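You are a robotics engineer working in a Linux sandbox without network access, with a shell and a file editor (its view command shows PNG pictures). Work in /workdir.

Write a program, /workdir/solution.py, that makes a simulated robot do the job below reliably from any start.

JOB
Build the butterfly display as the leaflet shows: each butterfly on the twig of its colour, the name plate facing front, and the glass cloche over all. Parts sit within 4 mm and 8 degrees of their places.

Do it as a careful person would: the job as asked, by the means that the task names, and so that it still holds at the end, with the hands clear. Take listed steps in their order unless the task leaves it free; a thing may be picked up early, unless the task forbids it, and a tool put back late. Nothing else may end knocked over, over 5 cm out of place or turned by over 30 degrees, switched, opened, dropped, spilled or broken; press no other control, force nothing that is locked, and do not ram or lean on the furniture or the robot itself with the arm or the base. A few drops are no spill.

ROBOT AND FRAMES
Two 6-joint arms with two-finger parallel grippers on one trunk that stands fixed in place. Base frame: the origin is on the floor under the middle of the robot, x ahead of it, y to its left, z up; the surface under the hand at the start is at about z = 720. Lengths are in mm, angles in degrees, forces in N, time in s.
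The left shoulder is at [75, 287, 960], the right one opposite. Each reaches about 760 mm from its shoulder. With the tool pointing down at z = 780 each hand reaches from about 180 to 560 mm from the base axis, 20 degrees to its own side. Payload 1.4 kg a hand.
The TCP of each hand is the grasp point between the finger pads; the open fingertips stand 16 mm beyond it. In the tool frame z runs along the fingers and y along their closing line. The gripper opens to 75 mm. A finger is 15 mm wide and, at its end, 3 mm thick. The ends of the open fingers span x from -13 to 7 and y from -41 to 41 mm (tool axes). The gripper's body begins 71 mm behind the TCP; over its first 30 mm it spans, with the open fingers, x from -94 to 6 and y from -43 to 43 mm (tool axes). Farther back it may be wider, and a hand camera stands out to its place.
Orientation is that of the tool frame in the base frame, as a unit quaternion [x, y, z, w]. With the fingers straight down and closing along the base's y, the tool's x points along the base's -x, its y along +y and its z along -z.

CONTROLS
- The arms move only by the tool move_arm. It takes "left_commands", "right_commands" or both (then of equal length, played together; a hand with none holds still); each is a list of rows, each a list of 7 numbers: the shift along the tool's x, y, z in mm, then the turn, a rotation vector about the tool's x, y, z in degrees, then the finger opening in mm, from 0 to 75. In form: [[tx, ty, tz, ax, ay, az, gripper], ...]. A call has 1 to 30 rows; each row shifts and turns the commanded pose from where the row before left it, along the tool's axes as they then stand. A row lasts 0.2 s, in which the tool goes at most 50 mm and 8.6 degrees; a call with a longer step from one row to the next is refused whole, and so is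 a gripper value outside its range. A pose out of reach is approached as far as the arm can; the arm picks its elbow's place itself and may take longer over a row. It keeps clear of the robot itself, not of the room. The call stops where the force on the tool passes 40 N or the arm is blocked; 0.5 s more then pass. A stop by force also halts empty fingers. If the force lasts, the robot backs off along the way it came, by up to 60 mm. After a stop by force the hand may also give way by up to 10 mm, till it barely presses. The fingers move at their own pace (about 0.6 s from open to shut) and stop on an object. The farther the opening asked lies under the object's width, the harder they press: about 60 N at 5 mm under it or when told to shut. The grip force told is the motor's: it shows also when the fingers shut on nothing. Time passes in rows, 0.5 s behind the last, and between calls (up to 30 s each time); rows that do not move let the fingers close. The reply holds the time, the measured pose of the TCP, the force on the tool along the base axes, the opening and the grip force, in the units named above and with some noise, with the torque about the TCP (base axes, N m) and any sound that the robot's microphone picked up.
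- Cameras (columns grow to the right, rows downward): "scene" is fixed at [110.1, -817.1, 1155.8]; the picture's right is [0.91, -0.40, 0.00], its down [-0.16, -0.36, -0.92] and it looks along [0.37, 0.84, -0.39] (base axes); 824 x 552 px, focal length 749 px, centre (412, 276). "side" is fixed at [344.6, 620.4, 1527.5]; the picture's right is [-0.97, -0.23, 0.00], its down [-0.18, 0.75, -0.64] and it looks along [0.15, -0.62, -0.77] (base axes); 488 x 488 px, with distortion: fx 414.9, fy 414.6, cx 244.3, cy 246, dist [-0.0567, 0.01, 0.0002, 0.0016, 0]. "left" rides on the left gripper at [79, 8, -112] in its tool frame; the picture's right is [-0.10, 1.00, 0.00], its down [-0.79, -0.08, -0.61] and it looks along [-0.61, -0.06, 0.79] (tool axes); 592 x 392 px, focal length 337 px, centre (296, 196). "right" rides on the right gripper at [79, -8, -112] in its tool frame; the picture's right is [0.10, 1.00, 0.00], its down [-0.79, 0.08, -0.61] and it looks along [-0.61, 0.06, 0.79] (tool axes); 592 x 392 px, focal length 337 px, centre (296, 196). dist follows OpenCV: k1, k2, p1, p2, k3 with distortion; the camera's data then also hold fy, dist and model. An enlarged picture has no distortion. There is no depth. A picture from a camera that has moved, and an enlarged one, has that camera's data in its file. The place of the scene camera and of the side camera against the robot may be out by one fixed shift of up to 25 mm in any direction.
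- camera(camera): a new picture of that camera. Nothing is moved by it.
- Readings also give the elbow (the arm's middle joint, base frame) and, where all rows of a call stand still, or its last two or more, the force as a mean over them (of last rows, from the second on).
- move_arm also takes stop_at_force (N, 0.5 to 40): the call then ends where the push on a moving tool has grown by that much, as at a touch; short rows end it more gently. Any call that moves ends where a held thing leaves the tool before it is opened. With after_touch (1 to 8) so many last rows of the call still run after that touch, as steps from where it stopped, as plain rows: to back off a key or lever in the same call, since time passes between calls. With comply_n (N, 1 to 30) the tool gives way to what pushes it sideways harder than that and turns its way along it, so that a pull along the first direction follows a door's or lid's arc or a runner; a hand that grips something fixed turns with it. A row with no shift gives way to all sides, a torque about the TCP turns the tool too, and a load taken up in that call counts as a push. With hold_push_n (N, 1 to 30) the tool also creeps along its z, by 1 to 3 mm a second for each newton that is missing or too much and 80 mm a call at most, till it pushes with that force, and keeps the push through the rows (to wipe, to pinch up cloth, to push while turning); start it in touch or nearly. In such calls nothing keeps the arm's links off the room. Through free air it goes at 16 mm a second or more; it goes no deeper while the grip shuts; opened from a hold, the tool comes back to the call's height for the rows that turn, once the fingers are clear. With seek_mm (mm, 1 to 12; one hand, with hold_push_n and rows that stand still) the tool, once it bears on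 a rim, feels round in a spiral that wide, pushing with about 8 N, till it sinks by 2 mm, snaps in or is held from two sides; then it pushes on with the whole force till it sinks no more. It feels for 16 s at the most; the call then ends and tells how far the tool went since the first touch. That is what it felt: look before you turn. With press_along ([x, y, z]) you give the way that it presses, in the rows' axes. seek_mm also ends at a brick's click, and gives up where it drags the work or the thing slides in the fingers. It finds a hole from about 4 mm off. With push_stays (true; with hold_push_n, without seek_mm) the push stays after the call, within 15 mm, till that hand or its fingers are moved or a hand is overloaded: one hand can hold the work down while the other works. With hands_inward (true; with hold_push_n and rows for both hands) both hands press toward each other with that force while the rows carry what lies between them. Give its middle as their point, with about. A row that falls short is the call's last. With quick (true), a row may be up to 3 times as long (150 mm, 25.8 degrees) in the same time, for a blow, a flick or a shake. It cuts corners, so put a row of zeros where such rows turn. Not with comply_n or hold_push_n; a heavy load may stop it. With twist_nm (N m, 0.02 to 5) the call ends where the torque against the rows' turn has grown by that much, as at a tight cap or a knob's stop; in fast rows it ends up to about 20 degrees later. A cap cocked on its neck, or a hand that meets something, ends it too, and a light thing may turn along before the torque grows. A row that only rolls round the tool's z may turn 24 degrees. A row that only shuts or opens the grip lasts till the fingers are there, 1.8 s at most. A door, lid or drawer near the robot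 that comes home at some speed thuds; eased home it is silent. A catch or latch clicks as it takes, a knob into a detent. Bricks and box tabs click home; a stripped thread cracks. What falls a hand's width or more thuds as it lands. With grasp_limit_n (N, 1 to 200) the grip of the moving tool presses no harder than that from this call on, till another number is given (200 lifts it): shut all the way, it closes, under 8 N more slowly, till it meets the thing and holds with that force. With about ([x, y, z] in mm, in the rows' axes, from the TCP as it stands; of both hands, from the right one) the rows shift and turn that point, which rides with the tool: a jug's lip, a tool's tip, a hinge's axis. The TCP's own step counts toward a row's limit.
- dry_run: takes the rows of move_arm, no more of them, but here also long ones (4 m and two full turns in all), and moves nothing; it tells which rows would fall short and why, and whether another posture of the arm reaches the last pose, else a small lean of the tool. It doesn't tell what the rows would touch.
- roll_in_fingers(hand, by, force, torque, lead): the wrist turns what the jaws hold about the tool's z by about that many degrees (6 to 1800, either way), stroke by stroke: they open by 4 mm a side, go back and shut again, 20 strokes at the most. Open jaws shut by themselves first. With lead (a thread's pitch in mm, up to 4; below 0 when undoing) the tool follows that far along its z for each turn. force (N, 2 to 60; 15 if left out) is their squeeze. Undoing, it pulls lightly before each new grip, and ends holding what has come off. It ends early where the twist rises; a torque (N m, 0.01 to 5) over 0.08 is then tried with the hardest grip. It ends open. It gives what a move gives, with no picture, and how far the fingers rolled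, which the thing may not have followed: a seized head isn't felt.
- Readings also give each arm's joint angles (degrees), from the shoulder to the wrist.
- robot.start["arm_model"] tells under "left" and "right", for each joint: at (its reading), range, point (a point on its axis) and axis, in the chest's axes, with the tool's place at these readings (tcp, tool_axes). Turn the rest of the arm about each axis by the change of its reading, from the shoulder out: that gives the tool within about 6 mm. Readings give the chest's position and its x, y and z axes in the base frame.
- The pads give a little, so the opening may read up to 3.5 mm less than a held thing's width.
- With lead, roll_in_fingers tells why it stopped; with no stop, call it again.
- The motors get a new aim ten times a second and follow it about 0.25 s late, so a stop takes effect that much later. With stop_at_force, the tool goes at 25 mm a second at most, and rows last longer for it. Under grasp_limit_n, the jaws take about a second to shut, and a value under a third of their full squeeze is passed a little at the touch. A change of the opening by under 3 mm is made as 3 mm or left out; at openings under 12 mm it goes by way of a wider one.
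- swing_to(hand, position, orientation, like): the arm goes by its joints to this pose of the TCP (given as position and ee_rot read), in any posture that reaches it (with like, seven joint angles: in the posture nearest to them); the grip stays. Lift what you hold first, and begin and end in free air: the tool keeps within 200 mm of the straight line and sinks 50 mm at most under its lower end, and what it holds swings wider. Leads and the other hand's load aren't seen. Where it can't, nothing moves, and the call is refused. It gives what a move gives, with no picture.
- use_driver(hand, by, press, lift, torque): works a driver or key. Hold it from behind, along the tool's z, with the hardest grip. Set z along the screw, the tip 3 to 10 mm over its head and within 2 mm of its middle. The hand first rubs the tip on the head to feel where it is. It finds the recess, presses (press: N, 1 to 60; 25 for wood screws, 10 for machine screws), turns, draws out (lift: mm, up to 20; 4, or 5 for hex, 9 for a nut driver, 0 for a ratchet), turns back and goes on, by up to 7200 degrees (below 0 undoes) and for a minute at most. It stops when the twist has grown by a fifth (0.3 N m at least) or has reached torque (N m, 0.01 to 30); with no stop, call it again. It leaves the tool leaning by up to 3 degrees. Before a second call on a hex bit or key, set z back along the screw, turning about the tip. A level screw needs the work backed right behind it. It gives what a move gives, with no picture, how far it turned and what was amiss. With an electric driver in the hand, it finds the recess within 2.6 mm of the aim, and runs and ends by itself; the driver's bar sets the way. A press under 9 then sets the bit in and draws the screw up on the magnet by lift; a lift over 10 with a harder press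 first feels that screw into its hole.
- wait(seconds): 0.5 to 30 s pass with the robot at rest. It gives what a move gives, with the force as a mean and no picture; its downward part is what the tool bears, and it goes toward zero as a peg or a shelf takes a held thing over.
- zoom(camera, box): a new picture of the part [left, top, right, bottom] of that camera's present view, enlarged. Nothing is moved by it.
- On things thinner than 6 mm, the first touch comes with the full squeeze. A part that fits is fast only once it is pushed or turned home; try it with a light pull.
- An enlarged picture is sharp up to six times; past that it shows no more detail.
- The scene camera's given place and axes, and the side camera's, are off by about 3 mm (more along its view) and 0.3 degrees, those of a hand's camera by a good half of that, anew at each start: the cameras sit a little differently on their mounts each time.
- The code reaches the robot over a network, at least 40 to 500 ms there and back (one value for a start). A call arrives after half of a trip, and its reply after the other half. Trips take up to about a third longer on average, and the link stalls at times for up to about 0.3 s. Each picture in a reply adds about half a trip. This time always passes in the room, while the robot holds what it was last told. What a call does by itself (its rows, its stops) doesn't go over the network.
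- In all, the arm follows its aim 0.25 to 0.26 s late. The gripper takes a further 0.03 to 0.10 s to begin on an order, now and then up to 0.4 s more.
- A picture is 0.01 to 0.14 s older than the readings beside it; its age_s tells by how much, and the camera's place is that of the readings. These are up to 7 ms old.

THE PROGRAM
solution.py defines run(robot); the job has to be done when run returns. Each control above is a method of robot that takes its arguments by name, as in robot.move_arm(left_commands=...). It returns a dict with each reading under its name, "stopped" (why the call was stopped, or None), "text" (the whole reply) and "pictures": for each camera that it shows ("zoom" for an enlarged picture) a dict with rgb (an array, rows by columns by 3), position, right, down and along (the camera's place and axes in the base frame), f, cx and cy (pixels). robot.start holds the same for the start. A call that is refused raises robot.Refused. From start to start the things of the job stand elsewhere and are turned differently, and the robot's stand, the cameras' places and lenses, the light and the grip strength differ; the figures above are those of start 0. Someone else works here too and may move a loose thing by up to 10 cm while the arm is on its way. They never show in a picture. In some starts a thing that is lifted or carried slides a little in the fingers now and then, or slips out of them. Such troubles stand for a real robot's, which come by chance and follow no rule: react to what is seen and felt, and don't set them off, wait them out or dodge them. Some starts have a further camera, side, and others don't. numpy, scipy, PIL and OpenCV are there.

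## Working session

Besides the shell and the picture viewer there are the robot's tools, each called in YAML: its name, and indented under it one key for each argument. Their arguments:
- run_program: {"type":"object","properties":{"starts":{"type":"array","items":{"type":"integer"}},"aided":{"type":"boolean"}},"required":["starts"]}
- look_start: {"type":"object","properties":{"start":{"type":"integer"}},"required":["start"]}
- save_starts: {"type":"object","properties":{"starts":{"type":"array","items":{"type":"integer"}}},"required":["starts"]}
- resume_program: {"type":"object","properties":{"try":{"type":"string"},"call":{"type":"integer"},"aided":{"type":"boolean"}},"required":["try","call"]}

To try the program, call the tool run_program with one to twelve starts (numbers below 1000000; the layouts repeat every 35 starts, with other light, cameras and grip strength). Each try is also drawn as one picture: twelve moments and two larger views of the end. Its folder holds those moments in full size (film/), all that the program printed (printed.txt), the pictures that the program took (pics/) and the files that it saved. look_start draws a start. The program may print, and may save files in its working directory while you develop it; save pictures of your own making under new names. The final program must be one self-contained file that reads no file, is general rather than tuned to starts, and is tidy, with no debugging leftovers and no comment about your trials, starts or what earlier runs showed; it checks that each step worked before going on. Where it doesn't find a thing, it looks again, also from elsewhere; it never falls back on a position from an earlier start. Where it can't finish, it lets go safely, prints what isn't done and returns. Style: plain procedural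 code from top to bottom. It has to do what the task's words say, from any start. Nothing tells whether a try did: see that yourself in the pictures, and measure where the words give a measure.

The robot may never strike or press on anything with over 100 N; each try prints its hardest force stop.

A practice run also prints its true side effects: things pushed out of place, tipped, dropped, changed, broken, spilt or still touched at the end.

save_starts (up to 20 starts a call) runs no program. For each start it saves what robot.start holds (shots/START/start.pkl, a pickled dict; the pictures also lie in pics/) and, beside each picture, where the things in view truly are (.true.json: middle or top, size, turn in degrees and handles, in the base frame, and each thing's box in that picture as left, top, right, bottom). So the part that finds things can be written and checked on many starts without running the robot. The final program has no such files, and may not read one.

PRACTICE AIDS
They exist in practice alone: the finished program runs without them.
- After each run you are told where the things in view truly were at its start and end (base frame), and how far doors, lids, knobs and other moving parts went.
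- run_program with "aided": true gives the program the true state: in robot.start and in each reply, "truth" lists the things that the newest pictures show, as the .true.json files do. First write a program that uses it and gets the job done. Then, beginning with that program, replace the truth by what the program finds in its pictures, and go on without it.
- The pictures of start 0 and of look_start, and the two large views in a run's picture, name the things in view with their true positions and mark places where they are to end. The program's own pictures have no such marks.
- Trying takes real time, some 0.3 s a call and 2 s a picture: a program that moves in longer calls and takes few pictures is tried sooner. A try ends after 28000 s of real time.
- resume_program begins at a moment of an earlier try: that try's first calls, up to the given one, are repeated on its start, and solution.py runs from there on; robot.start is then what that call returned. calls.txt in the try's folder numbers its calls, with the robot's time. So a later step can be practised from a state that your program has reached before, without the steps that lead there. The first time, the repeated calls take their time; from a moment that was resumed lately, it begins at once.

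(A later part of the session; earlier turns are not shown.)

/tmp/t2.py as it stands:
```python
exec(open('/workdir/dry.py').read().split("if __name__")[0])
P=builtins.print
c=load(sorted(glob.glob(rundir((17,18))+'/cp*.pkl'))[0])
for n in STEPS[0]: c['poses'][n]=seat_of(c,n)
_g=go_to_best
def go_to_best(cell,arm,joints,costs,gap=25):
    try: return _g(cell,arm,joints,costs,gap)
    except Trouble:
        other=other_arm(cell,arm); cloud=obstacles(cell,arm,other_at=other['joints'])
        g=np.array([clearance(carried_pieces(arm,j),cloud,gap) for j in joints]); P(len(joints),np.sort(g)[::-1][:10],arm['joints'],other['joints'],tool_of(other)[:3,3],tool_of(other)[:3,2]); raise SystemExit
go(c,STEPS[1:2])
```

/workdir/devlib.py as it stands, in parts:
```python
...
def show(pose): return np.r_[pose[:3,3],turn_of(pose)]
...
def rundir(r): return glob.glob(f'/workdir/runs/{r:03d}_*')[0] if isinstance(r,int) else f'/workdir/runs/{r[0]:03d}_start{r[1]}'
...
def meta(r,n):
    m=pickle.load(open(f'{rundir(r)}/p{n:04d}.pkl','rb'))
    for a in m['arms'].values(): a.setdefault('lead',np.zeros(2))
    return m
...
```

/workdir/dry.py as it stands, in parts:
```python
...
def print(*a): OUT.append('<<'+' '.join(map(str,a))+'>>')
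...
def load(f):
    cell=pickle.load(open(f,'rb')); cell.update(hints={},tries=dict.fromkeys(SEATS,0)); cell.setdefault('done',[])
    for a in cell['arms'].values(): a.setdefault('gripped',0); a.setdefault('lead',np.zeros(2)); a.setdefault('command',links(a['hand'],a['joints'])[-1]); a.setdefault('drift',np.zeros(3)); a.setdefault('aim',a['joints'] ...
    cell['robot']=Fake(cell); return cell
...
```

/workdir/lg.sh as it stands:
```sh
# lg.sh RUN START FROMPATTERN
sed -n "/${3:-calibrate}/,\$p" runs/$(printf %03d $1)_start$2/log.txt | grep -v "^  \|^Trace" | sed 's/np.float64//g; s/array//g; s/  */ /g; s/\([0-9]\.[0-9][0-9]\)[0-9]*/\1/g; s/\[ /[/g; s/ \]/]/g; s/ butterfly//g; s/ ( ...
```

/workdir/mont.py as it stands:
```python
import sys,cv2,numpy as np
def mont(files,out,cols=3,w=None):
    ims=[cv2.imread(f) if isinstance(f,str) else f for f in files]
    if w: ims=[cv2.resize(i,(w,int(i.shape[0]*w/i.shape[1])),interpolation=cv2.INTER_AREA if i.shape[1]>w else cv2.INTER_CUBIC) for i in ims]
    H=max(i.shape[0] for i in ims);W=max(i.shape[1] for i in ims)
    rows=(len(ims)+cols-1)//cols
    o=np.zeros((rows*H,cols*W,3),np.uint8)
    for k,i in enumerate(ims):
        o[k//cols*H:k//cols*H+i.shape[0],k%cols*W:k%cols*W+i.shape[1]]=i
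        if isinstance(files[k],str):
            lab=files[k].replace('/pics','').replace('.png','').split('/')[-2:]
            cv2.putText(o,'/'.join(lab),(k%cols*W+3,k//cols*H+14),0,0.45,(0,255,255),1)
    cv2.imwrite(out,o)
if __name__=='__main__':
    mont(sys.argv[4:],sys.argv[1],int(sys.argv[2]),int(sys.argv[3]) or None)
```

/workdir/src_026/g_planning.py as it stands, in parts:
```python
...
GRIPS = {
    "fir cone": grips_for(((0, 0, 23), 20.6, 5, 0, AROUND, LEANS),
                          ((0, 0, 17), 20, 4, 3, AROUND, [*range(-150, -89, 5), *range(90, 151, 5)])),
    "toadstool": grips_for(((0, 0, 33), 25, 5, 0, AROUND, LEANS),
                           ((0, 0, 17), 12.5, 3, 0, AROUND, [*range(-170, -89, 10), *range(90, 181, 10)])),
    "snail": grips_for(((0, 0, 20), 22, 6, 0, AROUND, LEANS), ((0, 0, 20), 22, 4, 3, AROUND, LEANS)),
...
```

```bash
cd /workdir && cat src/h_handling.py
```

```text
# ---------------------------------------------------------------- handling

HOVER, GENTLE_GRIP, FULL_GRIP, CLOCHE_MASS = 12.0, 40, 200, 0.54
HELD_DOUBTS = {"cloche": (3, 3, 3, 1.5, 1.5, 0.1), **dict.fromkeys(BUTTERFLIES, (2, 2, 2, 4, 4, 0.2))}
CLOCHE_STAGES = (185, 150, 104, 60, 24)


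def check_hold(cell, arm):
    """Notices when the fingers have lost their part, and notes where that was."""
    if arm["holds"] and not max(arm["gripped"] - 5, 1.5) < arm["width"] < arm["gripped"] + 5:
        cell["hints"][arm["holds"]] = tool_of(arm)[:2, 3]
        arm.update(holds=None, load=0.0)
        raise Trouble("it is not in the fingers")


def back_off(cell, arm):
    """Opens the fingers a little and draws the hand back along them."""
    set_fingers(cell, arm, min(max(arm["width"], arm["gripped"]) + SPARE_OPENING - 2, OPEN))
    tool = tool_of(arm)
    for back, speed in ((14, 0.15), (BACK_OFF, 0.4)):
        nudge(cell, arm, tool @ shift(0, 0, -back), speed=speed)


def lift(cell, arm, height):
    """Raises the held part straight up, slowly at first."""
    start, done = arm["joints"], 0
    while done < height:
        done = min(done + (40 if done else 16), height)
        drive(cell, arm, arm["aim"] + raised(arm, start, done) - arm["joints"], 0.3 if done > 16 else 0.15)
        check_hold(cell, arm)


def glance(cell, arm, name, pose):
    """A part's pose as one picture by the hand before it shows it; a rough outline does not tell its distance."""
    (point, radius), doubt = focus_of(name, pose, 8), (2.5, 0.1) if name == "cloche" else (2, 0.5)
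    picture = photograph(cell, arm, point, radius)
    if len(outline(picture, name, pose, standing_pieces(cell, [name]))[0]) < 20:
        return pose
    seen, rating = match(cell, [picture], name, pose, doubt)
    if rating < 0.45:
        for step in ring(4.5, 0, sides=8) @ picture["pose"][:3, :3].T:
            other, other_rating = match(cell, [picture], name, shift(step) @ pose, doubt)
            if other_rating - 0.15 > rating:
                seen, rating = other, other_rating - 0.15
    if rating < 0.3:
        raise Trouble("it is no longer where it was")
    view = unit(point - picture["pose"][:3, 3]) * (name in ("snail", "fir cone"))
    return shift(view * (view @ (point - middle_of(name, seen)))) @ seen


def take(cell, name, move):
    """Grips a part as planned and lifts it, unless the last looks on the way show it seated."""
    arm, pose = cell["arms"][move["hand"]], cell["poses"][name]
    aim = inv(pose) @ move["start"]
    grip = aim @ move["tool"]
    arm.update(opening=min(move["width"] + SPARE_OPENING, OPEN), gripped=move["width"])
    travel(cell, arm, motor_joints(arm, pose @ grip @ shift(0, 0, -BACK_OFF)))
    for back in (BACK_OFF, 20):
        settle(cell, arm, pose @ grip @ shift(0, 0, -back), 2.5)
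        pose = glance(cell, arm, name, pose)
    cell["poses"][name] = pose
    if is_seated(cell, name):
        return nudge(cell, arm, pose @ grip @ shift(0, 0, -BACK_OFF))
    settle(cell, arm, pose @ grip @ shift(0, 0, -7), 1.5, 2)
    settle(cell, arm, pose @ grip, 1.0)
    held = inv(tool_of(arm)) @ pose @ aim
    set_fingers(cell, arm, 0.0, grasp_limit_n=GENTLE_GRIP)
    if not max(move["width"] - 4.5, 1.5) < arm["width"] < move["width"] + 4:
        back_off(cell, arm)
        raise Trouble("the fingers did not shut on it")
    if name in BUTTERFLIES:
        set_fingers(cell, arm, 0.0, grasp_limit_n=FULL_GRIP)
    arm.update(holds=name, held=held, drift=np.zeros(3), watched=np.zeros(3), gripped=arm["width"],
               load=CLOCHE_MASS * (name == "cloche"))
    cell["poses"].pop(name)
    lift(cell, arm, CLOCHE_LIFT if name == "cloche" else LIFT)


def watch(cell, arm, points, distances):
    """Brings the other hand's camera to a new side from which it sees these points.

    It looks along the fingers' closing line if it can, as their own camera looks across that.
    """
    watcher, middle = other_arm(cell, arm), points.mean(axis=0)
    joints, eyes = viewpoints(watcher, middle, distances, (0, 12, 24, 34, 44, 54))
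    blockers = standing_pieces(cell) + arm_pieces(arm, arm["joints"], arm["width"])
    blockers += placed_pieces(arm["holds"], held_pose(arm))
    blind, views = np.mean([hidden(point, eyes, blockers) for point in points], axis=0), unit(eyes - middle)
    if arm["holds"] == "cloche":
        slant = 60 * (unit(views[:, :2]) @ unit(arm["watched"][:2])) ** 2 + 60 * np.abs(views[:, 2] - 0.6)
    else:
        slant = 9 / (0.15 + (views @ tool_of(arm)[:3, 1]) ** 2) + 10 * views[:, 2]
        slant += 15 * (views @ arm["watched"] > 0.96)
    costs = (70 * blind + slant + norm(eyes - middle) / 25 + np.abs(joints - watcher["joints"]).max(axis=1) / 15
             + RANDOM.uniform(0, 3, len(eyes)))
    if not go_to_best(cell, watcher, joints, costs, 35) and arm["holds"] == "cloche":
        raise Trouble("the other hand finds no place to watch from")
    arm["watched"] = unit((tool_of(watcher) @ watcher["camera"])[:3, 3] - middle)


def watch_rim(cell, arm):
    watch(cell, arm, apply(held_pose(arm), ring(82, 0, sides=12)) * (1, 1, 0.7), (340, 400, 460))


def pictures_of(cell, arm, seat):
    """Pictures of the held part and its seat: by its own hand's camera, then by the other's."""
    name, pose, watcher = arm["holds"], held_pose(arm), other_arm(cell, arm)
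    if name != "cloche":
        point = (middle_of(name, pose) + seat[:3, 3]) / 2
        return [photograph(cell, each, point, SHAPES[name]["radius"] + 25) for each in (arm, watcher)]
    point, radius = (pose[:3, 3] + seat[:3, 3]) / 2, 75 + 0.4 * (pose[2, 3] - seat[2, 3])
    pictures = [photograph(cell, arm, *focus_of(name, pose, 8)), photograph(cell, watcher, point, radius)]
    watch_rim(cell, arm)
    return pictures + [photograph(cell, watcher, point, radius)]


def shares_found(fit):
    """For each picture of a fit, the share of the outline that was found; little outline counts as mostly found."""
    return (fit["found"] + 7) / (fit["sought"] + 10)


def fit_held(cell, pictures, name, start):
    """Fits a held part near a pose; the farther off a fit lies, the better its outline has to match."""
    doubt = np.array(HELD_DOUBTS.get(name, (2, 2, 2, 4, 4, 4)))
    blockers, top = standing_pieces(cell), apply(start, 1.4 * SHAPES[name]["middle"])
    view = unit(top - pictures[0]["pose"][:3, 3])

    def merit(fit):
        change = inv(start) @ fit["pose"]
        return (fit["support"] + shares_found(fit).mean()) / 2 - 0.015 * np.sqrt(norm(change[:3, 3]) + tilt_of(change))

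    def best_from(poses):
        return max((fit_edges(pictures, name, pose, doubt, blockers, slack=TIGHT) for pose in poses), key=merit)

    rocks = np.zeros((1, 6)) if name == "cloche" else np.r_[np.zeros((1, 6)), 4 * np.eye(6)[3:5], -4 * np.eye(6)[3:5]]
    best = best_from([*moved(start, rocks, top), search(pictures, name, [start], doubt, blockers)[0]])
    for widening in (2, 3, 4):
        if shares_found(best).min() < (0.4 if name == "cloche" else 0.6):
            depths = [shift(side * 3 * (widening - 1) * view) @ start for side in (-1, 1) if name != "cloche"]
            fit = best_from([search(pictures, name, [start], widening * doubt, blockers)[0], *depths])
            best = fit if merit(fit) > merit(best) + 0.05 else best
    return best


def observe(cell, arm, host, place):
    """The held part's pose against its host as the cameras see it, and how far the arm's readings are out."""
    name, read = arm["holds"], held_pose(arm)
    taken = pictures_of(cell, arm, cell["poses"][host] @ place)
    taken[0]["pose"] = shift(arm["drift"]) @ taken[0]["pose"]
    pictures = registered(cell, taken, host, placed_pieces(name, read))
    if not pictures and host != "tray":
        raise HostMissing("the %s is not seen where it was" % host)
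    if host in STANDS and pictures[0]["adrift"]:
        raise Trouble("its own hand's camera does not make out the %s" % host)
    pictures = pictures or taken
    change = apply(pictures[0]["pose"] @ inv(taken[0]["pose"]), read[:3, 3]) - read[:3, 3]
    for picture in pictures[1:]:
        picture["other_arm"] = [(piece, shift(arm["drift"] + change) @ pose) for piece, pose in picture["other_arm"]]
    fit = fit_held(cell, pictures, name, shift(change) @ read)
    if fit["support"] < 0.33 or (name != "cloche" and shares_found(fit).min() < 0.35):
        raise Trouble("it does not sit in the fingers as expected")
    return fit["pose"], arm["drift"] + change


def measure(cell, arm, host, place):
    """Notes how the part is seen to sit in the fingers; gives the change in mm and degrees."""
    before = held_pose(arm)
    pose, arm["drift"] = observe(cell, arm, host, place)
    arm["held"] = inv(tool_of(arm)) @ pose
    change = inv(before) @ pose
    return norm(change[:3, 3]), tilt_of(change)


def over(cell, arm, host, place, height):
    """The tool's pose that has the held part at a height over a place on a host."""
    return shift(0, 0, height) @ cell["poses"][host] @ place @ inv(arm["held"])


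def line_up(cell, arm, host, place, entry):
    """Brings the held part just over a place on a host, as both cameras see it."""
    travel(cell, arm, motor_joints(arm, over(cell, arm, host, place, entry + HOVER + 8)))
    settle(cell, arm, over(cell, arm, host, place, entry + HOVER), 2.5, 2)
    rings = [ring(radius, entry + height, sides=5)
             for radius, height in ((5, 1), (5, HOVER / 2), (5, HOVER), (5, HOVER + 5), (8, HOVER + entry + 2))]
    watch(cell, arm, apply(cell["poses"][host] @ place, np.concatenate(rings)), (230, 280, 340, 420, 520))
    for index in range(5):
        distance, angle = measure(cell, arm, host, place)
        stages = np.array([over(cell, arm, host, place, height) for height in (0, entry + HOVER)])
        if angle > 10 or joint_room(rough_joints(arm, stages)).min() < 0:
            raise Trouble("it has turned in the fingers")
        if index and distance < 1 and angle < 1.5:
            break
        settle(cell, arm, over(cell, arm, host, place, entry + 4.5), 1.2, 4)


def line_up_cloche(cell, arm, place):
    """Lowers the cloche over the display by stages, each after looks at its rim from two sides."""
    offset = held_pose(arm)[:3, 3] - (cell["poses"]["base"] @ place)[:3, 3]
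    height = offset[2] if norm(offset[:2]) < 20 else CLOCHE_STAGES[0]
    if norm(offset[:2]) >= 20:
        travel(cell, arm, motor_joints(arm, over(cell, arm, "base", place, height + 3)))
    watch_rim(cell, arm)
    for stage in [height] + [stage for stage in CLOCHE_STAGES if stage < height - 5]:
        for step in np.linspace(height, stage, int((height - stage) / 16) + 2)[1:]:
            settle(cell, arm, over(cell, arm, "base", place, step), 1.5, 3)
        for _ in range(4):
            if measure(cell, arm, "base", place)[0] < 2:
                break
            settle(cell, arm, over(cell, arm, "base", place, stage), 1.2, 4)
        height = stage


def sink(cell, arm, host, place, entry):
    """Lowers the held part into its seat, and sees at two depths that it is going in.

    Once it is in a branch, it takes that to the middle of its play.
    """
    def offset():
        return (inv(goal) @ held_pose(arm))[:3, 3]

    def aim(height, share):
        approach(cell, arm, goal @ shift(0, 0, height) @ inv(arm["held"]), share)
        check_hold(cell, arm)

    def is_seen_down_to(height):
        pose = observe(cell, arm, host, place)[0]
        seen = (inv(cell["poses"][host] @ place) @ pose)[:3, 3]
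        return norm(seen[:2]) < 5 and seen[2] < height

    goal = cell["poses"][host] @ place
    for _ in range(2):
        for index in range(10):
            if norm(offset()[:2]) < 0.45 + 0.07 * index and entry - 0.5 < offset()[2] < entry + 3.5:
                break
            aim(entry + 2, 0.75)
        hovering = arm["aim"]
        for share in (1.0, 0.7):
            if offset()[2] > entry - 4.5 and norm(offset()[:2]) < 3:
                aim(entry - 6, share)
        if offset()[2] < entry - 2:
            break
        drive(cell, arm, hovering, 0.15)
    if offset()[2] < entry - 2 and is_seen_down_to(entry - 2.8):
        middle = (true_seat(cell, host) if host in STANDS else cell["poses"][host]) @ place
        goal = frame(between(goal, middle, 0.6)[:3, :3], middle[:3, 3])
        for share in (1.0, 0.8, 0.8):
            if offset()[2] > 1.5 or (norm(offset()[:2]) > 1.5 and host in STANDS):
                aim(0.3, share)
        if is_seen_down_to(3.2):
            return
    drive(cell, arm, hovering, 0.15)
    raise Trouble("it does not go in")


def let_go(cell, arm, pose):
    """Eases the held part's weight off the arm and releases it; it then has this pose."""
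    if arm["load"]:
        arm["load"] = 0.0
        nudge(cell, arm, pose @ inv(arm["held"]), speed=0.1)
        settle(cell, arm, pose @ inv(arm["held"]), 2, 2)
    cell["poses"][arm["holds"]] = pose
    arm["holds"] = None
    back_off(cell, arm)


def lay(cell, arm, pose):
    """Lays the held part on the tray at this pose, if there is a way there."""
    tool = pose @ inv(arm["held"])
    if not try_travel(cell, arm, motor_joints(arm, shift(0, 0, 25) @ tool)):
        return False
    settle(cell, arm, shift(0, 0, 10) @ tool, 2, 2)
    settle(cell, arm, tool, 1.5, 2)
    let_go(cell, arm, held_pose(arm))
    return True


def put(cell, arm, move):
    """Takes the held part to the end of a planned move and lets go of it there."""
    name = arm["holds"]
    host, entry = SEATS[name][0] if move["final"] else "tray", SEATS[name][2]
    place = inv(cell["poses"][host]) @ move["end"]
    if not move["final"] and height_over_floor(name, move["end"]) < 1:
        if not lay(cell, arm, move["end"]):
            raise Trouble("there is no clear way to where it can be gripped anew")
        return
    if name == "cloche":
        line_up_cloche(cell, arm, place)
    else:
        line_up(cell, arm, host, place, entry)
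    sink(cell, arm, host, place, entry)
    let_go(cell, arm, cell["poses"][host] @ place)


def set_down(cell, arm):
    """Lays the held part on a free place of the tray as it is held, and lets go."""
    name, cloud = arm["holds"], obstacles(cell, arm)
    for spot in free_spots(cloud, 0):
        for yaw, pitch in itertools.product((0, 40, -40), (0, 20, 35)):
            tool = shift(spot) @ pointing(yaw, pitch)
            tool = shift(0, 0, max(-height_over_floor(name, tool @ arm["held"]), TRAY + 22)) @ tool
            if joint_room(rough_joints(arm, tool)) > 3 and gap_at(arm, tool, arm["width"], cloud) > 3:
                if lay(cell, arm, tool @ arm["held"]):
                    return
    raise Trouble("there is no place to set it down")


def is_seated(cell, name):
    """Whether a part is in its seat; one that has been tried often, or has passed before, gets more leeway."""
    error = inv(seat_of(cell, name)) @ cell["poses"][name]
    tilt, yaw, offset = tilt_of(error), abs(turn_of(error)[2]), apply(error, PIVOT) - PIVOT
    if name == "cloche":
        return norm(offset[:2]) < 5 and offset[2] < 3.2 and tilt < 2
    straight = name not in BUTTERFLIES or yaw < min(5 + cell["tries"][name] / 2, 7.5) + 2 * (name in cell["done"])
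    return norm(offset[:2]) < 4 and offset[2] < 3 and tilt < 10 and straight and (name in ROUND or yaw < 20)


def seen_seated(cell, pictures, name):
    """Whether these pictures show a part in its seat."""
    pictures = registered(cell, pictures, SEATS[name][0]) or pictures
    doubt = (2.5, 0.1) if name == "cloche" else (1.5, 3)
    pose, rating = match(cell, pictures, name, cell["poses"][name], doubt, (0.5, 0.08))
    if rating > 0.4:
        cell["poses"][name] = pose
    return rating > 0.4 and is_seated(cell, name)


def recover(cell, arm, move, trouble, attempt):
    """Lifts a part that did not go in; if its host is missing, makes way and looks for the base."""
    name, missing = arm["holds"], isinstance(trouble, HostMissing)
    if norm(held_pose(arm)[:2, 3] - move["end"][:2, 3]) < 25:
        height = CLOCHE_LIFT if name == "cloche" and (missing or attempt > 3) else 30
        lift(cell, arm, move["end"][2, 3] + height - held_pose(arm)[2, 3])
    if missing:
        if name != "cloche":
            try_travel(cell, arm, REST)
        seek_base(cell)


def deliver(cell, arm, move):
    """Puts the held part down, by new plans if need be; gives the move that did it, or None if it was laid aside."""
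    name = arm["holds"]
    for attempt in range(7):
        try:
            put(cell, arm, move)
            return move
        except Trouble as trouble:
            check_hold(cell, arm)
            if not arm["holds"]:
                raise
            print("%s: %s; trying again" % (name, trouble))
            recover(cell, arm, move, trouble, attempt)
        move = plan(cell, name, regrip=attempt > 3)
        if not move:
            break
    return set_down(cell, arm)


def install(cell, name):
    """Moves a part once, into its seat or toward it; tells whether it is then seen seated."""
    locate(cell, name)
    if is_seated(cell, name):
        return True
    if name != "cloche":
        mind_cloche(cell, cell["poses"][name][:3, 3])
    move = plan(cell, name)
    if not move:
        raise Trouble("no grip reaches both the part and its seat")
    arm = cell["arms"][move["hand"]]
    take(cell, name, move)
    if not arm["holds"]:
        return True
    move = deliver(cell, arm, move)
    if not move or not move["final"]:
        return False
    lookers = [arm] if name == "cloche" else cell["arms"].values()
    return seen_seated(cell, [photograph(cell, each, *focus_of(name, move["end"], 25)) for each in lookers], name)
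```

```bash
cd /workdir && cat t2.py; echo ------; cat devlib.py; echo ------; cat dry.py; echo -----; cat ed_.py; cat lg2.sh
```

```text
exec(open('/workdir/devlib.py').read())
r=(26,24); cell=pickle.load(open(rundir(r)+'/cp0075.pkl','rb')); P=[pic(r,n) for n in numbers(r) if 48<n<=75]
known={o:p for o,p in cell['poses'].items() if o not in ('fir cone','cloche')}
print(len(P),np.array(glimpses(P,'scales',25,known)).round().tolist(), [(middle_of('fir cone',p).round(),round(x,2)) for p,x in guesses(cell,P,'fir cone')[:2]])
r=(26,53)
for n in (925,945):
    M=meta(r,n); photograph=lambda *a:pic(r,n); print(show(glance(M,None,'teal butterfly',M['poses']['teal butterfly'])),show(M['poses']['teal butterfly']))
cell=dict(meta((26,24),164),done=[]); name='fir cone'; T=GRIPS[name]['tools']; pose=cell['poses'][name]
m=reach_merits(cell,name,pose,T); print((m>NEVER).sum(axis=1)); arm=cell['arms']['left']; cl=obstacles(cell,arm,[name])
out=[]
for g in np.flatnonzero(m[0]>NEVER):
    out.append((round(gap_at(arm,pose@T[g],20,cl)),round(gap_at(arm,pose@T[g],20,cl[:,cl[0]<170])),round(m[0,g]),round(tilt_of(T[g]@spin(1,180))),fits_hand(name,T[g],20)))
print(sorted(out)[::-1][:14]); print(plan(cell,name))
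------
# development helpers on top of the production modules
import glob,pickle,time,sys,os
sys.path.insert(0,'/workdir')
for f in sorted(glob.glob('/workdir/src/*.py')): exec(compile(open(f).read(),f,'exec'))
from mont import mont
np.set_printoptions(precision=2,suppress=True,linewidth=170)
def draw(picture,bodies,blockers=(),scale=1,cam=None,crop=None):
    p=dict(picture); p['pose']=picture['pose'] if cam is None else cam
    I=np.clip(np.maximum(np.exp(p['log'])-.04,0)[:,:,::-1]**.75*255,0,255).astype('u1'); I=cv2.resize(I,None,fx=scale,fy=scale,interpolation=cv2.INTER_CUBIC)
    for b in bodies:
        oth=[x for o in bodies if o is not b for x in placed_pieces(o['name'],o['pose'])]
        X=outline(p,b['name'],b['pose'],oth+list(blockers))[0]
        for u in (project(p,apply(b['pose'],X))+.5)*scale-.5: cv2.circle(I,tuple((u*4).astype(int)),4,(255,255,0),-1,cv2.LINE_AA,2)
    return I
def old(run):
    import meas
    out={}
    for n,p in meas.loadc(run).items():
        if p['cam'] not in HANDS: continue
        w=p['last'][p['cam']+'_width']
        out[n]=lambda p=p,w=w:picture_from(dict(p,rgb=meas.img(p)),p['T'],np.ones(3),[(a,p['tool'][p['cam']]@b) for a,b in hand_pieces(w)[:8]])
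    return out
def show(pose): return np.r_[pose[:3,3],turn_of(pose)]
_ALL=[*FINGERS[-1],*FINGERS[1],*PALM,*ARM_PIECES.values()]
def rundir(r): return glob.glob(f'/workdir/runs/{r:03d}_*')[0] if isinstance(r,int) else f'/workdir/runs/{r[0]:03d}_start{r[1]}'
def numbers(r): return sorted(int(f[-8:-4]) for f in glob.glob(rundir(r)+'/p[0-9]*.pkl'))
def meta(r,n):
    m=pickle.load(open(f'{rundir(r)}/p{n:04d}.pkl','rb'))
    for a in m['arms'].values(): a.setdefault('lead',np.zeros(2))
    return m
def pic(r,n,balance=None):
    m=meta(r,n); rgb=cv2.imread(f'{rundir(r)}/p{n:04d}.png')[:,:,::-1]
    p=picture_from(dict(m['shot'],rgb=rgb),m['pose'],m['point'],m['arms'][m['hand']]['balance'] if balance is None else balance,[(_ALL[i],inv(m['pose'])@b) for i,b in m['blockers'][:8]],[(_ALL[i],b) for i,b in m['blockers'][8:]]); p.update(n=n,hand=m['hand']); return p
def true_base(s):
    import json
    b=[x for x in json.load(open(glob.glob(f'/workdir/shots/{s}/pics/*scene.true.json')[0]))['things'] if 'base' in x['name']][0]
    return shift(*b['centre'][:2],765)@spin(2,b['yaw']+90)
------
# offline flow test: kinematic fake robot, stubbed vision.  dry.py cellfile...
exec(open("/workdir/devlib.py").read())
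import traceback
G=globals()
class Fake:
    class Refused(Exception): pass
    def __init__(s,cell): s.cell=cell; s.cmd={h:a['command'].copy() for h,a in cell['arms'].items()}; s.read={h:links(h,a['joints'])[-1] for h,a in cell['arms'].items()}; s.w={h:75. for h in HANDS}; s.calls=0; s.rows=0; s.pics=0; s.worst=[]
    def move_arm(s,left_commands=None,right_commands=None,**k):
        h='left' if left_commands else 'right'; rows=left_commands or right_commands; s.calls+=1; s.rows+=len(rows); arm=s.cell['arms'][h]
        assert len(rows)<=30
        for r in rows:
            assert norm(np.array(r[:3]))<=50 and norm(np.array(r[3:6]))<=8.6 and 0<=r[6]<=75,r
            s.cmd[h]=s.cmd[h]@twist(np.array(r[:6])); s.w[h]=r[6] if r[6]>0 else arm['gripped']-(0 if arm['holds'] else 1)
        j=joints_for(h,s.cmd[h]); assert joint_room(j)>-4,j
        out=dict(stopped=None,text='')
        s.read[h]=links(h,j-arm['friction']+give(arm,j))[-1]
        for x in HANDS: out.update({x+'_position':s.read[x][:3,3],x+'_ee_rot':Rotation.from_matrix(s.read[x][:3,:3]).as_quat(),x+'_width':s.w[x]})
        return out
def photograph(cell,arm,point,radius):
    cell['robot'].pics+=1
    return dict(pose=tool_of(arm)@arm['camera'],other_arm=[],adrift=False)
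def match(cell,pictures,name,pose,doubt,slack=None): return pose,0.8
def registered(cell,pictures,host,blockers=()): return pictures
def fit_held(cell,pictures,name,start): return dict(pose=start,support=.8,found=np.array([80.,80]),sought=np.array([90.,90]))
def follow_base(cell,pictures): pass
def guesses(cell,pictures,name): return []
def outline(*a): return [range(99)]
def cloche_guess(cell,pictures): return None,0
def desc(T):
    y=heading(T[:,1])-90; d=spin(2,-y)@T
    return '%s y%.0f p%.0f'%((T@[0,0,12,1])[:3].round().astype(int),wrap(y),np.degrees(np.arctan2(d[0,2],-d[2,2])))
_plan=plan
def plan(cell,name,regrip=False):
    t=time.time(); m=_plan(cell,name,regrip)
    if not m: return m
    OUT.append('%s %.0f%s %s'%(name[:4],m['merit']+20,m['hand'][0],desc(m['tool']).split('] ')[1])+('' if m['final'] else ' ->STOP%s t%.0f'%(middle_of(name,m['end']).round(),tilt_of(m['end'])))+(' %.0fs'%(time.time()-t) if time.time()-t>3 else '')); return m
def print(*a): OUT.append('<<'+' '.join(map(str,a))+'>>')
OUT=[]
import builtins
def load(f):
    cell=pickle.load(open(f,'rb')); cell.update(hints={},tries=dict.fromkeys(SEATS,0)); cell.setdefault('done',[])
    for a in cell['arms'].values(): a.setdefault('gripped',0); a.setdefault('lead',np.zeros(2)); a.setdefault('command',links(a['hand'],a['joints'])[-1]); a.setdefault('drift',np.zeros(3)); a.setdefault('aim',a['joints']); a.setdefault('friction',np.zeros(6)); a.setdefault('watched',np.zeros(3))
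    cell['robot']=Fake(cell); return cell
def go(cell,steps=STEPS):
    due=[]; t=time.time(); OUT.clear()
    try:
        for step in steps:
            due+=step; complete(cell,due)
            if len(step)>1: review(cell)
        for a in cell['arms'].values(): stand_back(cell,a)
    except Trouble as e: print('STOP',e)
    except Exception: print(traceback.format_exc()[-400:])
    r=cell['robot']; return '%.0fs calls %d rows %d pics %d: '%(time.time()-t,r.calls,r.rows,r.pics)+' | '.join(OUT)
if __name__=='__main__':
    for f in sys.argv[1:]:
        if '/' in f and not f.endswith('pkl'): r,s=map(int,f.split('/')); f=sorted(glob.glob(rundir((r,s))+'/cp*.pkl'))[0]
        elif not f.endswith('pkl'): f=f'v/cell{f}.pkl'
        builtins.print(f[-24:],go(load(f)),flush=True)
-----
def sub(f,a,b,n=1):
    f='/workdir/'+f if not f.startswith('/') else f
    s=open(f).read(); assert s.count(a)>=1,(f,a); open(f,'w').write(s.replace(a,b) if n==0 else s.replace(a,b,n))
A,B,C,D,E_,F,G,H,Z=['src/'+x+'.py' for x in 'a_geometry b_shapes c_vision d_motion e_looking f_finding g_planning h_handling z_main'.split()]
def func(f,name,text):
    import re
    f='/workdir/'+f; s=open(f).read(); a=s.index('def '+name+'('); m=re.search(r'\n\n\n(?=\S)',s[a:]); b=a+m.start() if m else len(s.rstrip('\n'))
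    open(f,'w').write(s[:a]+text.strip('\n')+s[b:])
# lg2.sh RUN START FROMCALL TOCALL : terse log without match lines (M=1 keeps them)
W=${W:-150} ./lg.sh $1 $2 | sed 's/^\[\([0-9]*\) [0-9]*s\]/\1/' | awk -v a=$3 -v b=$4 '$1>=a && $1<=b' | grep -v "locate $\|locate$\|put $\|put$\|put TROUBLE\|sink TROUBLE\|observe TROUBLE\|take TROUBLE" | { if [ -z "$M" ]; then grep -v " match #" | sed 's/registered \(#[0-9]*\) \[[^]]*\] \(.* yaw [-0-9.]*\).*/\1 \2/; s/ drift.*//; s/observe //'; else cat; fi; }
```

```bash
cd /workdir && cat dev_tail.py dev_extra.py; cat t3.py
```

```text
# ======================================================= development logging
import pickle as _pk, time as _tm, traceback as _tb, os as _os
np.set_printoptions(precision=2, suppress=True, linewidth=200)
_D = dict(n=0, calls=0, t0=_tm.time(), time=0, cell=None)
_LOG = open("log.txt", "w", buffering=1)
import builtins as _bi
def log(*a): _bi.print("[%d %.0fs]" % (_D["calls"], _D["time"]), *a, file=_LOG)
def _show(pose): return np.r_[pose[:3, 3], turn_of(pose)]
class _Proxy:
    def __init__(s, r): s.r = r; s.start = r.start; s.Refused = r.Refused
    def __getattr__(s, name):
        def f(**k):
            r = getattr(s.r, name)(**k); _D["calls"] += 1; _D["reply"] = r; _D["time"] = r.get("time", _D["time"])
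            if name == "move_arm":
                h = "left" if "left_commands" in k else "right"
                _D.setdefault("moves", []).append((_D["calls"], h, k, {a: b for a, b in r.items() if a != "pictures"}, _D["cell"]["arms"][h]["command"].copy()))
                odd = [l for l in r["text"].split("\n") if ":" not in l or any(w in l.lower() for w in ("reach", "short", "sound", "heard", "thud", "click", "seek", "felt"))]
                if r["stopped"] or odd: log("   !", h, r["stopped"], odd)
            return r
        return f
_PIECES = {id(p): i for i, p in enumerate([*FINGERS[-1], *FINGERS[1], *PALM, *ARM_PIECES.values()])}
_photograph = photograph
def photograph(cell, arm, point, radius):
    p = _photograph(cell, arm, point, radius); p["n"] = _D["calls"]; shot = _D["reply"]["pictures"]["zoom"]
    cv2.imwrite("p%04d.png" % p["n"], shot["rgb"][:, :, ::-1])
    _pk.dump(dict(shot={a: b for a, b in shot.items() if a != "rgb"}, pose=p["pose"], hand=arm["hand"], point=point, radius=radius, arms=cell["arms"], poses=cell["poses"],
                  blockers=[(_PIECES[id(a)], p["pose"] @ b) for a, b in p["fingers"]] + [(_PIECES[id(a)], b) for a, b in p["other_arm"]]), open("p%04d.pkl" % p["n"], "wb"))
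    return p
def _trace(name, fmt):
    g = globals().get(name)
    if g is None: return
    def f(*a, **k):
        t = _tm.time()
        try: r = g(*a, **k)
        except Trouble as e: log(name, "TROUBLE", e); raise
        try: log(name, fmt(r, *a, **k), "(%.1fs)" % (_tm.time() - t))
        except Exception as e: log(name, "fmt error", repr(e))
        return r
    globals()[name] = f
def _record(pictures, name, pose):
    _D.setdefault("fits", []).append((_D["calls"], [p.get("n") for p in pictures], [dict(name=name, pose=pose)], [p["pose"] for p in pictures]))
    return "#%d %s" % (len(_D["fits"]) - 1, [p.get("n") for p in pictures])
_fit_edges = fit_edges
def fit_edges(pictures, name, *a, **k):
    r = _fit_edges(pictures, name, *a, **k); _D["last"] = (_D.get("last", []) + [r])[-2:]; return r
def _match_text(r, cell, pictures, name, pose, doubt, slack=None):
    f = [f for f in _D["last"] if np.allclose(f["pose"], r[0])][0]
    return "%s %s %s d%s r%.2f s%.2f" % (_record(f["pictures"], name, r[0]), name, _show(r[0]).round(1), np.r_[r[0][:3, 3] - pose[:3, 3], turn_of(r[0] @ inv(pose))].round(1), r[1], f["support"])
def _reg_text(r, cell, pictures, host, blockers=()):
    if r is None: return "%s %s NONE" % (_record(pictures, host, cell["poses"][host]), host)
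    c = cell["poses"][host][:3, 3]
    return "%s %s s%.2f tilt %.1f yaw %.1f %s" % (_record(r, host, cell["poses"][host]), host, _D["last"][-1]["support"], tilt_of(cell["poses"][host]), turn_of(cell["poses"][host])[2], " ".join(str((apply(a["pose"] @ inv(b["pose"]), c) - c).round(1)) for a, b in zip(r, pictures)))
_match = match
_trace("match", _match_text)
_trace("registered", _reg_text)
_trace("fit_held", lambda r, cell, pictures, name, start: "%s s%.2f d%s" % (_record(r["pictures"], name, r["pose"]).split(" [")[0], r["support"], _show(inv(start) @ r["pose"]).round(1)))
_trace("observe", lambda r, cell, arm, host, place: "off %s drift %s" % (_show(inv(cell["poses"][host] @ place) @ r[0]).round(1), r[1].round(1)))
_trace("follow_base", lambda r, cell, pictures: "%s fit %s s%.2f" % (_show(cell["poses"]["base"]).round(1), _show(_D["last"][-1]["pose"]).round(1), _D["last"][-1]["support"]))
_guesses, _loud = guesses, match
def guesses(cell, pictures, name):
    global match
    match = _match
    try: g = _guesses(cell, pictures, name)
    finally: match = _loud
    log("guesses", name, np.array([x[1] for x in g]), (middle_of(name, g[0][0]).round(), "tilt %.0f" % tilt_of(g[0][0])) if g else None); return g
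def _grip_text(T):
    y = heading(T[:, 1]) - 90; d = spin(2, -y) @ T
    return "%s y%.0f p%.0f" % ((T @ [0, 0, 14, 1])[:3].round().astype(int), wrap(y), np.degrees(np.arctan2(d[0, 2], -d[2, 2])))
_trace("plan", lambda m, cell, name, regrip=False: m and "%s merit %.0f %s %s %s" % (name, m["merit"] + 20, m["hand"], _grip_text(m["tool"]), "" if m["final"] else "STOP %s" % _show(m["end"]).round()))
_trace("take", lambda r, cell, name, move: "width %.1f" % cell["arms"][move["hand"]]["width"])
_trace("sink", lambda r, cell, arm, host, place, entry: "%s" % (held_pose(arm)[:3, 3] - (cell["poses"][host] @ place)[:3, 3]).round(1))
_trace("is_seated", lambda r, cell, name: "%s %s %s" % (name, r, _show(inv(seat_of(cell, name)) @ cell["poses"][name]).round(1)))
for _n in ("put", "locate", "set_down", "review"): _trace(_n, lambda r, *a, **k: "")
_install = install
def install(cell, name):
    _pk.dump({k: v for k, v in cell.items() if k != "robot"}, open("cp%04d.pkl" % _D["calls"], "wb")); log("=====", name)
    return _install(cell, name)
_print = _bi.print
def print(*a, **k):
    if "file" not in k: log("PRINT", *a)
    _print(*a, **k)
_trace("calibrate", lambda r, cell, arm: (r, arm["hand"], arm["offsets"], arm["lead"], _show(arm["mount"]), _show(inv(arm["lens"]) @ arm["camera"])))
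_new_arm = new_arm
_send = send
def send(cell, *a, **k):
    _D["cell"] = cell
    return _send(cell, *a, **k)
exec(open("/workdir/dev_extra.py").read())
_run = run
def run(robot):
    try: _run(_Proxy(robot))
    except SystemExit: pass
    except Exception: log(_tb.format_exc()); print(_tb.format_exc().strip().split("\n")[-1])
    finally:
        _pk.dump({k: _D.get(k) for k in ("fits", "moves")}, open("log.pkl", "wb"))
        print("calls", _D["calls"], "robot time %.0f" % _D["time"], "real %.0f" % (_tm.time() - _D["t0"]), "cpu %.0f" % _tm.process_time(), "rss", __import__("resource").getrusage(0).ru_maxrss // 1024)
def print(*a, **k): log("PRINT", *a)
_install2 = install
def install(cell, name):
    if _D["calls"] > 1400 or cell["tries"][name] > 5: log("ABORT"); _print("abort at", name); raise SystemExit
    return _install2(cell, name)
exec(open('/workdir/devlib.py').read())
r=(26,37); L=pickle.load(open(rundir(r)+'/log.pkl','rb'))['moves']; n=[x for x in numbers(r) if x<197][-1]; cell=dict(meta(r,n),done=[],tries={}); name='toadstool'
m=plan(cell,name); arm=cell['arms'][m['hand']]; rep=[x for x in L if x[0]<=197][-1][3]
for h in HANDS: cell['arms'][h]['joints']=joints_for(h,reading_of(rep,h))
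arm.update(holds=name,held=inv(m['tool']),width=rep['left_width'],opening=0); cell['poses'].pop(name)
goal=motor_joints(arm,shift(0,0,25)@m['end']@m['tool']); cl=obstacles(cell,arm,other_at=other_arm(cell,arm)['joints'])
print(show(m['end']),arm['joints'],goal,joint_room(goal),other_arm(cell,arm)['joints'])
for j in (arm['joints'],goal):
    for l in (0,2,6,12,20): print(l,[round(clearance([x],cl,20)) for x in carried_pieces(arm,j+l*RAISE)])
```

```bash
cd /workdir && export OMP_NUM_THREADS=1; (timeout 550 python3 dry.py 26/37 26/50 > v/d1.txt 2>&1 &) ; timeout 550 python3 dry.py 26/53 26/24 > v/d2.txt 2>&1; sleep 5; cat v/d1.txt v/d2.txt
```

```text
s/026_start37/cp0077.pkl 22s calls 403 rows 2709 pics 269: fir  -2l y-90 p40 | snai -3l y20 p40 | toad -44l y0 p130 ->STOP[-150.  111.  -26.] t77 | toad -1r y0 p60 | name -1r y90 p0 | lowe 0r y0 p30 | blue -5r y-90 p-15 | whit -9r y-90 p-20 | gree -12r y-101 p-5 | oran -9r y101 p-5 | uppe -6r y90 p60 | pink -14r y79 p35 | yell -8r y-90 p0 | purp -8r y-90 p-15 | teal -8r y-101 p-15 | red  -7r y-90 p-5 | cloc -3l y-60 p75
s/026_start50/cp0075.pkl 37s calls 420 rows 2865 pics 272: fir  -81l y10 p135 ->STOP[-150. -125.  -26.] t96 10s | fir  -30r y-170 p-90 ->STOP[  21. -420.  -26.] t90 6s | fir  -5r y0 p50 | snai -4r y50 p30 | toad 1l y70 p-20 | name -2r y90 p0 | lowe -6l y75 p-30 | blue -4r y90 p15 | whit -7r y-90 p-20 | gree -2r y-90 p-10 | oran -1r y90 p0 | uppe 1r y135 p-15 | pink -8r y90 p25 | yell -4r y-79 p-5 | purp -5r y-90 p-15 | teal -1r y-90 p-10 | red  -3r y-90 p-15 | cloc -3l y-60 p70
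s/026_start53/cp0075.pkl 25s calls 421 rows 2778 pics 288: fir  -1l y-50 p40 | snai -3l y-60 p50 | toad -0l y-160 p40 | name -7r y90 p15 | lowe -28l y-30 p-30 ->STOP[-85. 174.   0.] t0 | lowe -1l y0 p50 | blue -19r y79 p40 | whit -35r y79 p40 | gree -37r y79 p35 | oran -45r y101 p-5 ->STOP[ -95. -305.   -3.] t0 | oran -7r y-90 p-20 | uppe -1l y-45 p45 | pink -56r y79 p40 | yell -24r y-90 p-10 | purp -16r y-101 p-20 | teal -22r y-101 p-20 | red  -30r y-101 p-15 | cloc -3l y-40 p75
s/026_start24/cp0075.pkl 36s calls 100 rows 759 pics 84: <<fir cone: no grip reaches both the part and its seat>> | <<fir cone: no grip reaches both the part and its seat>> | <<fir cone: no grip reaches both the part and its seat>> | <<fir cone: no grip reaches both the part and its seat>> | snai -2l y10 p30 | toad 1l y170 p-10 | name -2r y90 p0 | <<fir cone: no grip reaches both the part and its seat>> | <<fir cone: no grip reaches both the part and its seat>> | <<fir cone: no grip reaches both the part and its seat>> | <<fir cone: no grip reaches both the part and its seat>> | <<fir cone: no grip reaches both the part and its seat>> | <<fir cone: no grip reaches both the part and its seat>> | <<fir cone: no grip reaches both the part and its seat>> | <<fir cone: no grip reaches both the part and its seat>> | <<STOP the fir cone would not go into its place>>
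```

```bash
cd /workdir && export OMP_NUM_THREADS=1; cat > t2.py <<'E'
exec(open('/workdir/devlib.py').read())
r=(26,24); cell=pickle.load(open(rundir(r)+'/cp0075.pkl','rb')); print(show(cell['poses']['fir cone']))
cell=dict(meta((26,24),164),done=[]); name='fir cone'; T=GRIPS[name]['tools']; pose=cell['poses'].get(name)
print(pose is None or show(pose))
E
python3 t2.py; M=1 W=190 ./lg2.sh 26 24 75 245
```

```text
[  44.36 -284.57  -12.11    2.33   65.96  -21.32]
[171.8  231.31 -36.8    3.96  89.42   4.56]
75 guesses lower branch [0.69 0.27 0.25 0.24 0.19] (([-152., 147., -17.]), 'tilt 37')
75 guesses upper branch [0.87 0.86 0.18 0.17 0.14] (([19., 171., -12.]), 'tilt 58')
75 guesses name plate [0.7] (([-140., -0., -19.]), 'tilt 1')
75 guesses green [0.72 0.11 0.11 0.1 0.09] (([55., -140., -4.]), 'tilt 1')
75 guesses white [0.82 0.53 0.49 0.45 0.4] (([-94., -306., -3.]), 'tilt 0')
75 guesses orange [0.69 0.13 0.1 0.09 0.09] (([56., -291., -3.]), 'tilt 1')
75 guesses blue [0.72 0.22 0.13 0.1 0.09] (([-19., -261., -4.]), 'tilt 0')
75 guesses purple [0.76 0.12 0.11 0.1 0.09] (([-19., -186., -4.]), 'tilt 0')
75 guesses teal [0.76 0.13 0.11 0.1 0.09] (([-19., -336., -3.]), 'tilt 1')
75 guesses pink [0.89 0.11 0.1 0.1 0.09] (([-94., -231., -3.]), 'tilt 0')
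75 guesses red [0.71 0.13 0.11 0.1 0.09] (([55., -215., -4.]), 'tilt 1')
75 guesses yellow [0.69 0.12 0.11 0.1 0.09] (([-94., -381., -3.]), 'tilt 1')
75 guesses toadstool [0.83 0.8 0.34 0.22] (([-143., 439., -16.]), 'tilt 0')
75 guesses snail [0.82 0.79 0.73 0.7 0.78] (([-149., 329., -21.]), 'tilt 1')
75 guesses fir cone [0.42] (([63., -289., -3.]), 'tilt 66')
75 ===== fir cone
81 match #1 [77, 79, 81] fir cone [42.1 -285.2 -14.2 0.8 62. -21.9] d[-2.3 -0.6 -2.1 -2.2 -3.6 0.5] r0.20 s0.16
81 guesses fir cone [] None
87 guesses fir cone [] None
93 guesses fir cone [0.17] (([70., -282., -21.]), 'tilt 82')
99 guesses fir cone [0.19] (([69., -281., -15.]), 'tilt 29')
105 guesses fir cone [0.5 0.48 0.43] (([71., -289., -28.]), 'tilt 94')
111 match #2 [107, 109, 111] fir cone [44.3 -282.3 -26.2 13.3 90.3 -13.9] d[-6.6 -0.4 0.8 0.7 -3.1 1.2] r0.05 s0.04
111 guesses fir cone [0.43 0.] (([66., -293., -25.]), 'tilt 103')
117 match #3 [113, 115, 117] fir cone [56.4 -283.2 -33.1 6.6 73. -63.1] d[-1.4 -1. -0. -1. -0.8 1.2] r0.03 s0.02
117 guesses fir cone [0.19 0.19] (([58., -316., -18.]), 'tilt 15')
123 guesses fir cone [0.51 0.46 0.52 0.45] (([-87., -226., -30.]), 'tilt 105')
129 match #4 [125, 127, 129] fir cone [-106.4 -235.3 -24.6 -19. 103.4 22.6] d[-1. 1.1 -0. -0.3 -0.6 -2.1] r0.08 s0.09
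129 guesses fir cone [0.38] (([-87., -236., -31.]), 'tilt 46')
135 match #5 [131, 133, 135] fir cone [-108. -234.5 -26.1 -2.5 102.8 30.] d[0. -1.2 -1.7 1. -2. 0.3] r0.09 s0.11
135 guesses fir cone [] None
141 guesses fir cone [0.38 0.32 0.28 0.32 0.24] (([76., -330., -29.]), 'tilt 106')
147 guesses fir cone [0.24] (([-205., 172., -25.]), 'tilt 25')
154 guesses fir cone [0.71 0.7 0.62 0.6 0.55] (([191., 232., -35.]), 'tilt 93')
160 match #6 [156, 158, 160] fir cone [171.8 231.3 -36.8 4. 89.4 4.6] d[2.1 0.2 -2.6 2.6 -3.5 -1.1] r0.87 s0.89
160 is_seated fir cone False [205.8 274.3 -28.1 4. 89.4 4.6]
164 match #7 [162, 164] cloche [56.2 351.9 -36.6 -0.1 0.2 0.] d[1.7 0.9 -0.8 -0.1 0.2 0.] r0.58 s0.77
164 plan None
164 PRINT fir cone: no grip reaches both the part and its seat
164 ===== fir cone
170 match #8 [166, 168, 170] fir cone [171.3 231.5 -36.3 6.1 89.4 6.8] d[-0.5 0.2 0.5 2.8 0.1 0.1] r0.87 s0.89
170 is_seated fir cone False [205.3 274.5 -27.6 6.1 89.4 6.8]
174 match #9 [172, 174] cloche [56.3 352.5 -36.7 -0.1 0.2 0.] d[2.3 0.8 -1.2 -0.1 0.2 0.] r0.57 s0.77
174 plan fir cone merit -71 left [2 0 18] y-10 p120 STOP [-146. -104. -26. 79. 58. -71.]
178 match #10 [178] fir cone [172.1 231. -36.3 6.2 89.5 6.7] d[0.8 -0.5 0.1 0. 0.1 -0.1] r0.75 s0.77
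180 match #11 [180] fir cone [172.3 230.7 -36.2 6.3 89.4 6.6] d[0.8 -0.3 -0.3 -0. -0.1 -0.1] r0.69 s0.75
180 is_seated fir cone False [205.5 273.8 -27.1 6.3 89.4 6.6]
186 take width 19.4
192 ===== fir cone
199 match #12 [195, 197, 199] fir cone [-149.5 -109.4 -25.7 79.1 57.2 -70.2] d[-2.6 -5.2 0.5 -0.3 -0.7 0.2] r0.95 s0.95
199 is_seated fir cone False [-115.5 -66.4 -17. 79.1 57.2 -70.2]
199 plan fir cone merit -5 right [3 0 22] y-10 p60
203 match #13 [203] fir cone [-149.4 -110.2 -25.7 79.1 57.1 -70.2] d[0.1 -0.8 0. -0. -0. -0.] r0.92 s0.90
205 match #14 [205] fir cone [-149.5 -110.3 -26.1 79.1 57.1 -70.2] d[-0.1 -0.1 -0.3 -0. -0. -0.] r0.92 s0.90
205 is_seated fir cone False [-115.5 -67.3 -17.1 79.1 57.1 -70.2]
212 take width 19.7
217 registered #15 [216, 217] base s0.96 tilt 0.0 yaw 0.0 [-0.9 0.8 0.6] [0.3 0.7 0.2]
217 fit_held #16 s0.49 d[1.3 0.5 0.3 -2.3 0.2 0.7]
217 observe off [0.8 2.2 21.8 -2.4 0.8 0.8] drift [-0.9 0.8 0.3]
220 registered #17 [219, 220] base s0.95 tilt 0.0 yaw 0.0 [0.5 -0.4 0.2] [0.3 0.8 0.2]
220 fit_held #18 s0.57 d[-0.3 0.4 0.2 2.5 4.6 0.2]
220 observe off [-0.2 0.5 14. 2.6 4.5 0.2] drift [-0.3 0.3 0.4]
224 registered #19 [223, 224] base s0.89 tilt 0.0 yaw 0.0 [-0.5 -0.4 -0.4] [0.3 0.6 0.2]
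224 fit_held #20 s0.38 d[0.7 -0.4 0.2 -1. -1.3 0.4]
224 observe off [-0.5 -0.4 12.8 -1. -1.4 0.3] drift [-0.9 0. -0.3]
228 registered #21 [227, 228] base s0.87 tilt 0.0 yaw 0.0 [0. -0.1 0.4] [0.3 0.5 0.2]
228 fit_held #22 s0.45 d[0.1 0. 0.3 0.1 -0.6 2.]
228 observe off [0.1 0.5 12.5 0.1 -0.9 2.3] drift [-1. 0. -0.2]
233 registered #23 [232, 233] base s0.82 tilt 0.0 yaw 0.0 [0.4 -1.2 0.5] [0.2 1. 0.3]
233 fit_held #24 s0.39 d[-1. 0.4 0.9 1.3 11.3 -16.3]
233 observe off [-1.6 -0.9 4.8 1.1 11.2 -16.] drift [-0.6 -1.2 0.2]
236 registered #25 [235, 236] base s0.84 tilt 0.0 yaw 0.0 [0.3 0.4 0.2] [0.3 0.6 0.2]
236 fit_held #26 s0.26 d[0.7 2.6 -1. 5.2 -0.8 -0.]
236 PRINT fir cone: it does not sit in the fingers as expected; trying again
238 plan fir cone merit -0 right [1 -1 21] y-14 p63
243 registered #27 [242, 243] base s0.92 tilt 0.0 yaw 0.0 [1.5 -0. 0.8] [0.1 0.1 0.5]
243 fit_held #28 s0.86 d[0.6 0.8 -0.4 0.9 -2.2 0.9]
243 observe off [0.8 0.4 20.5 1.4 -1.8 0.9] drift [0.4 0. 0.5]
```

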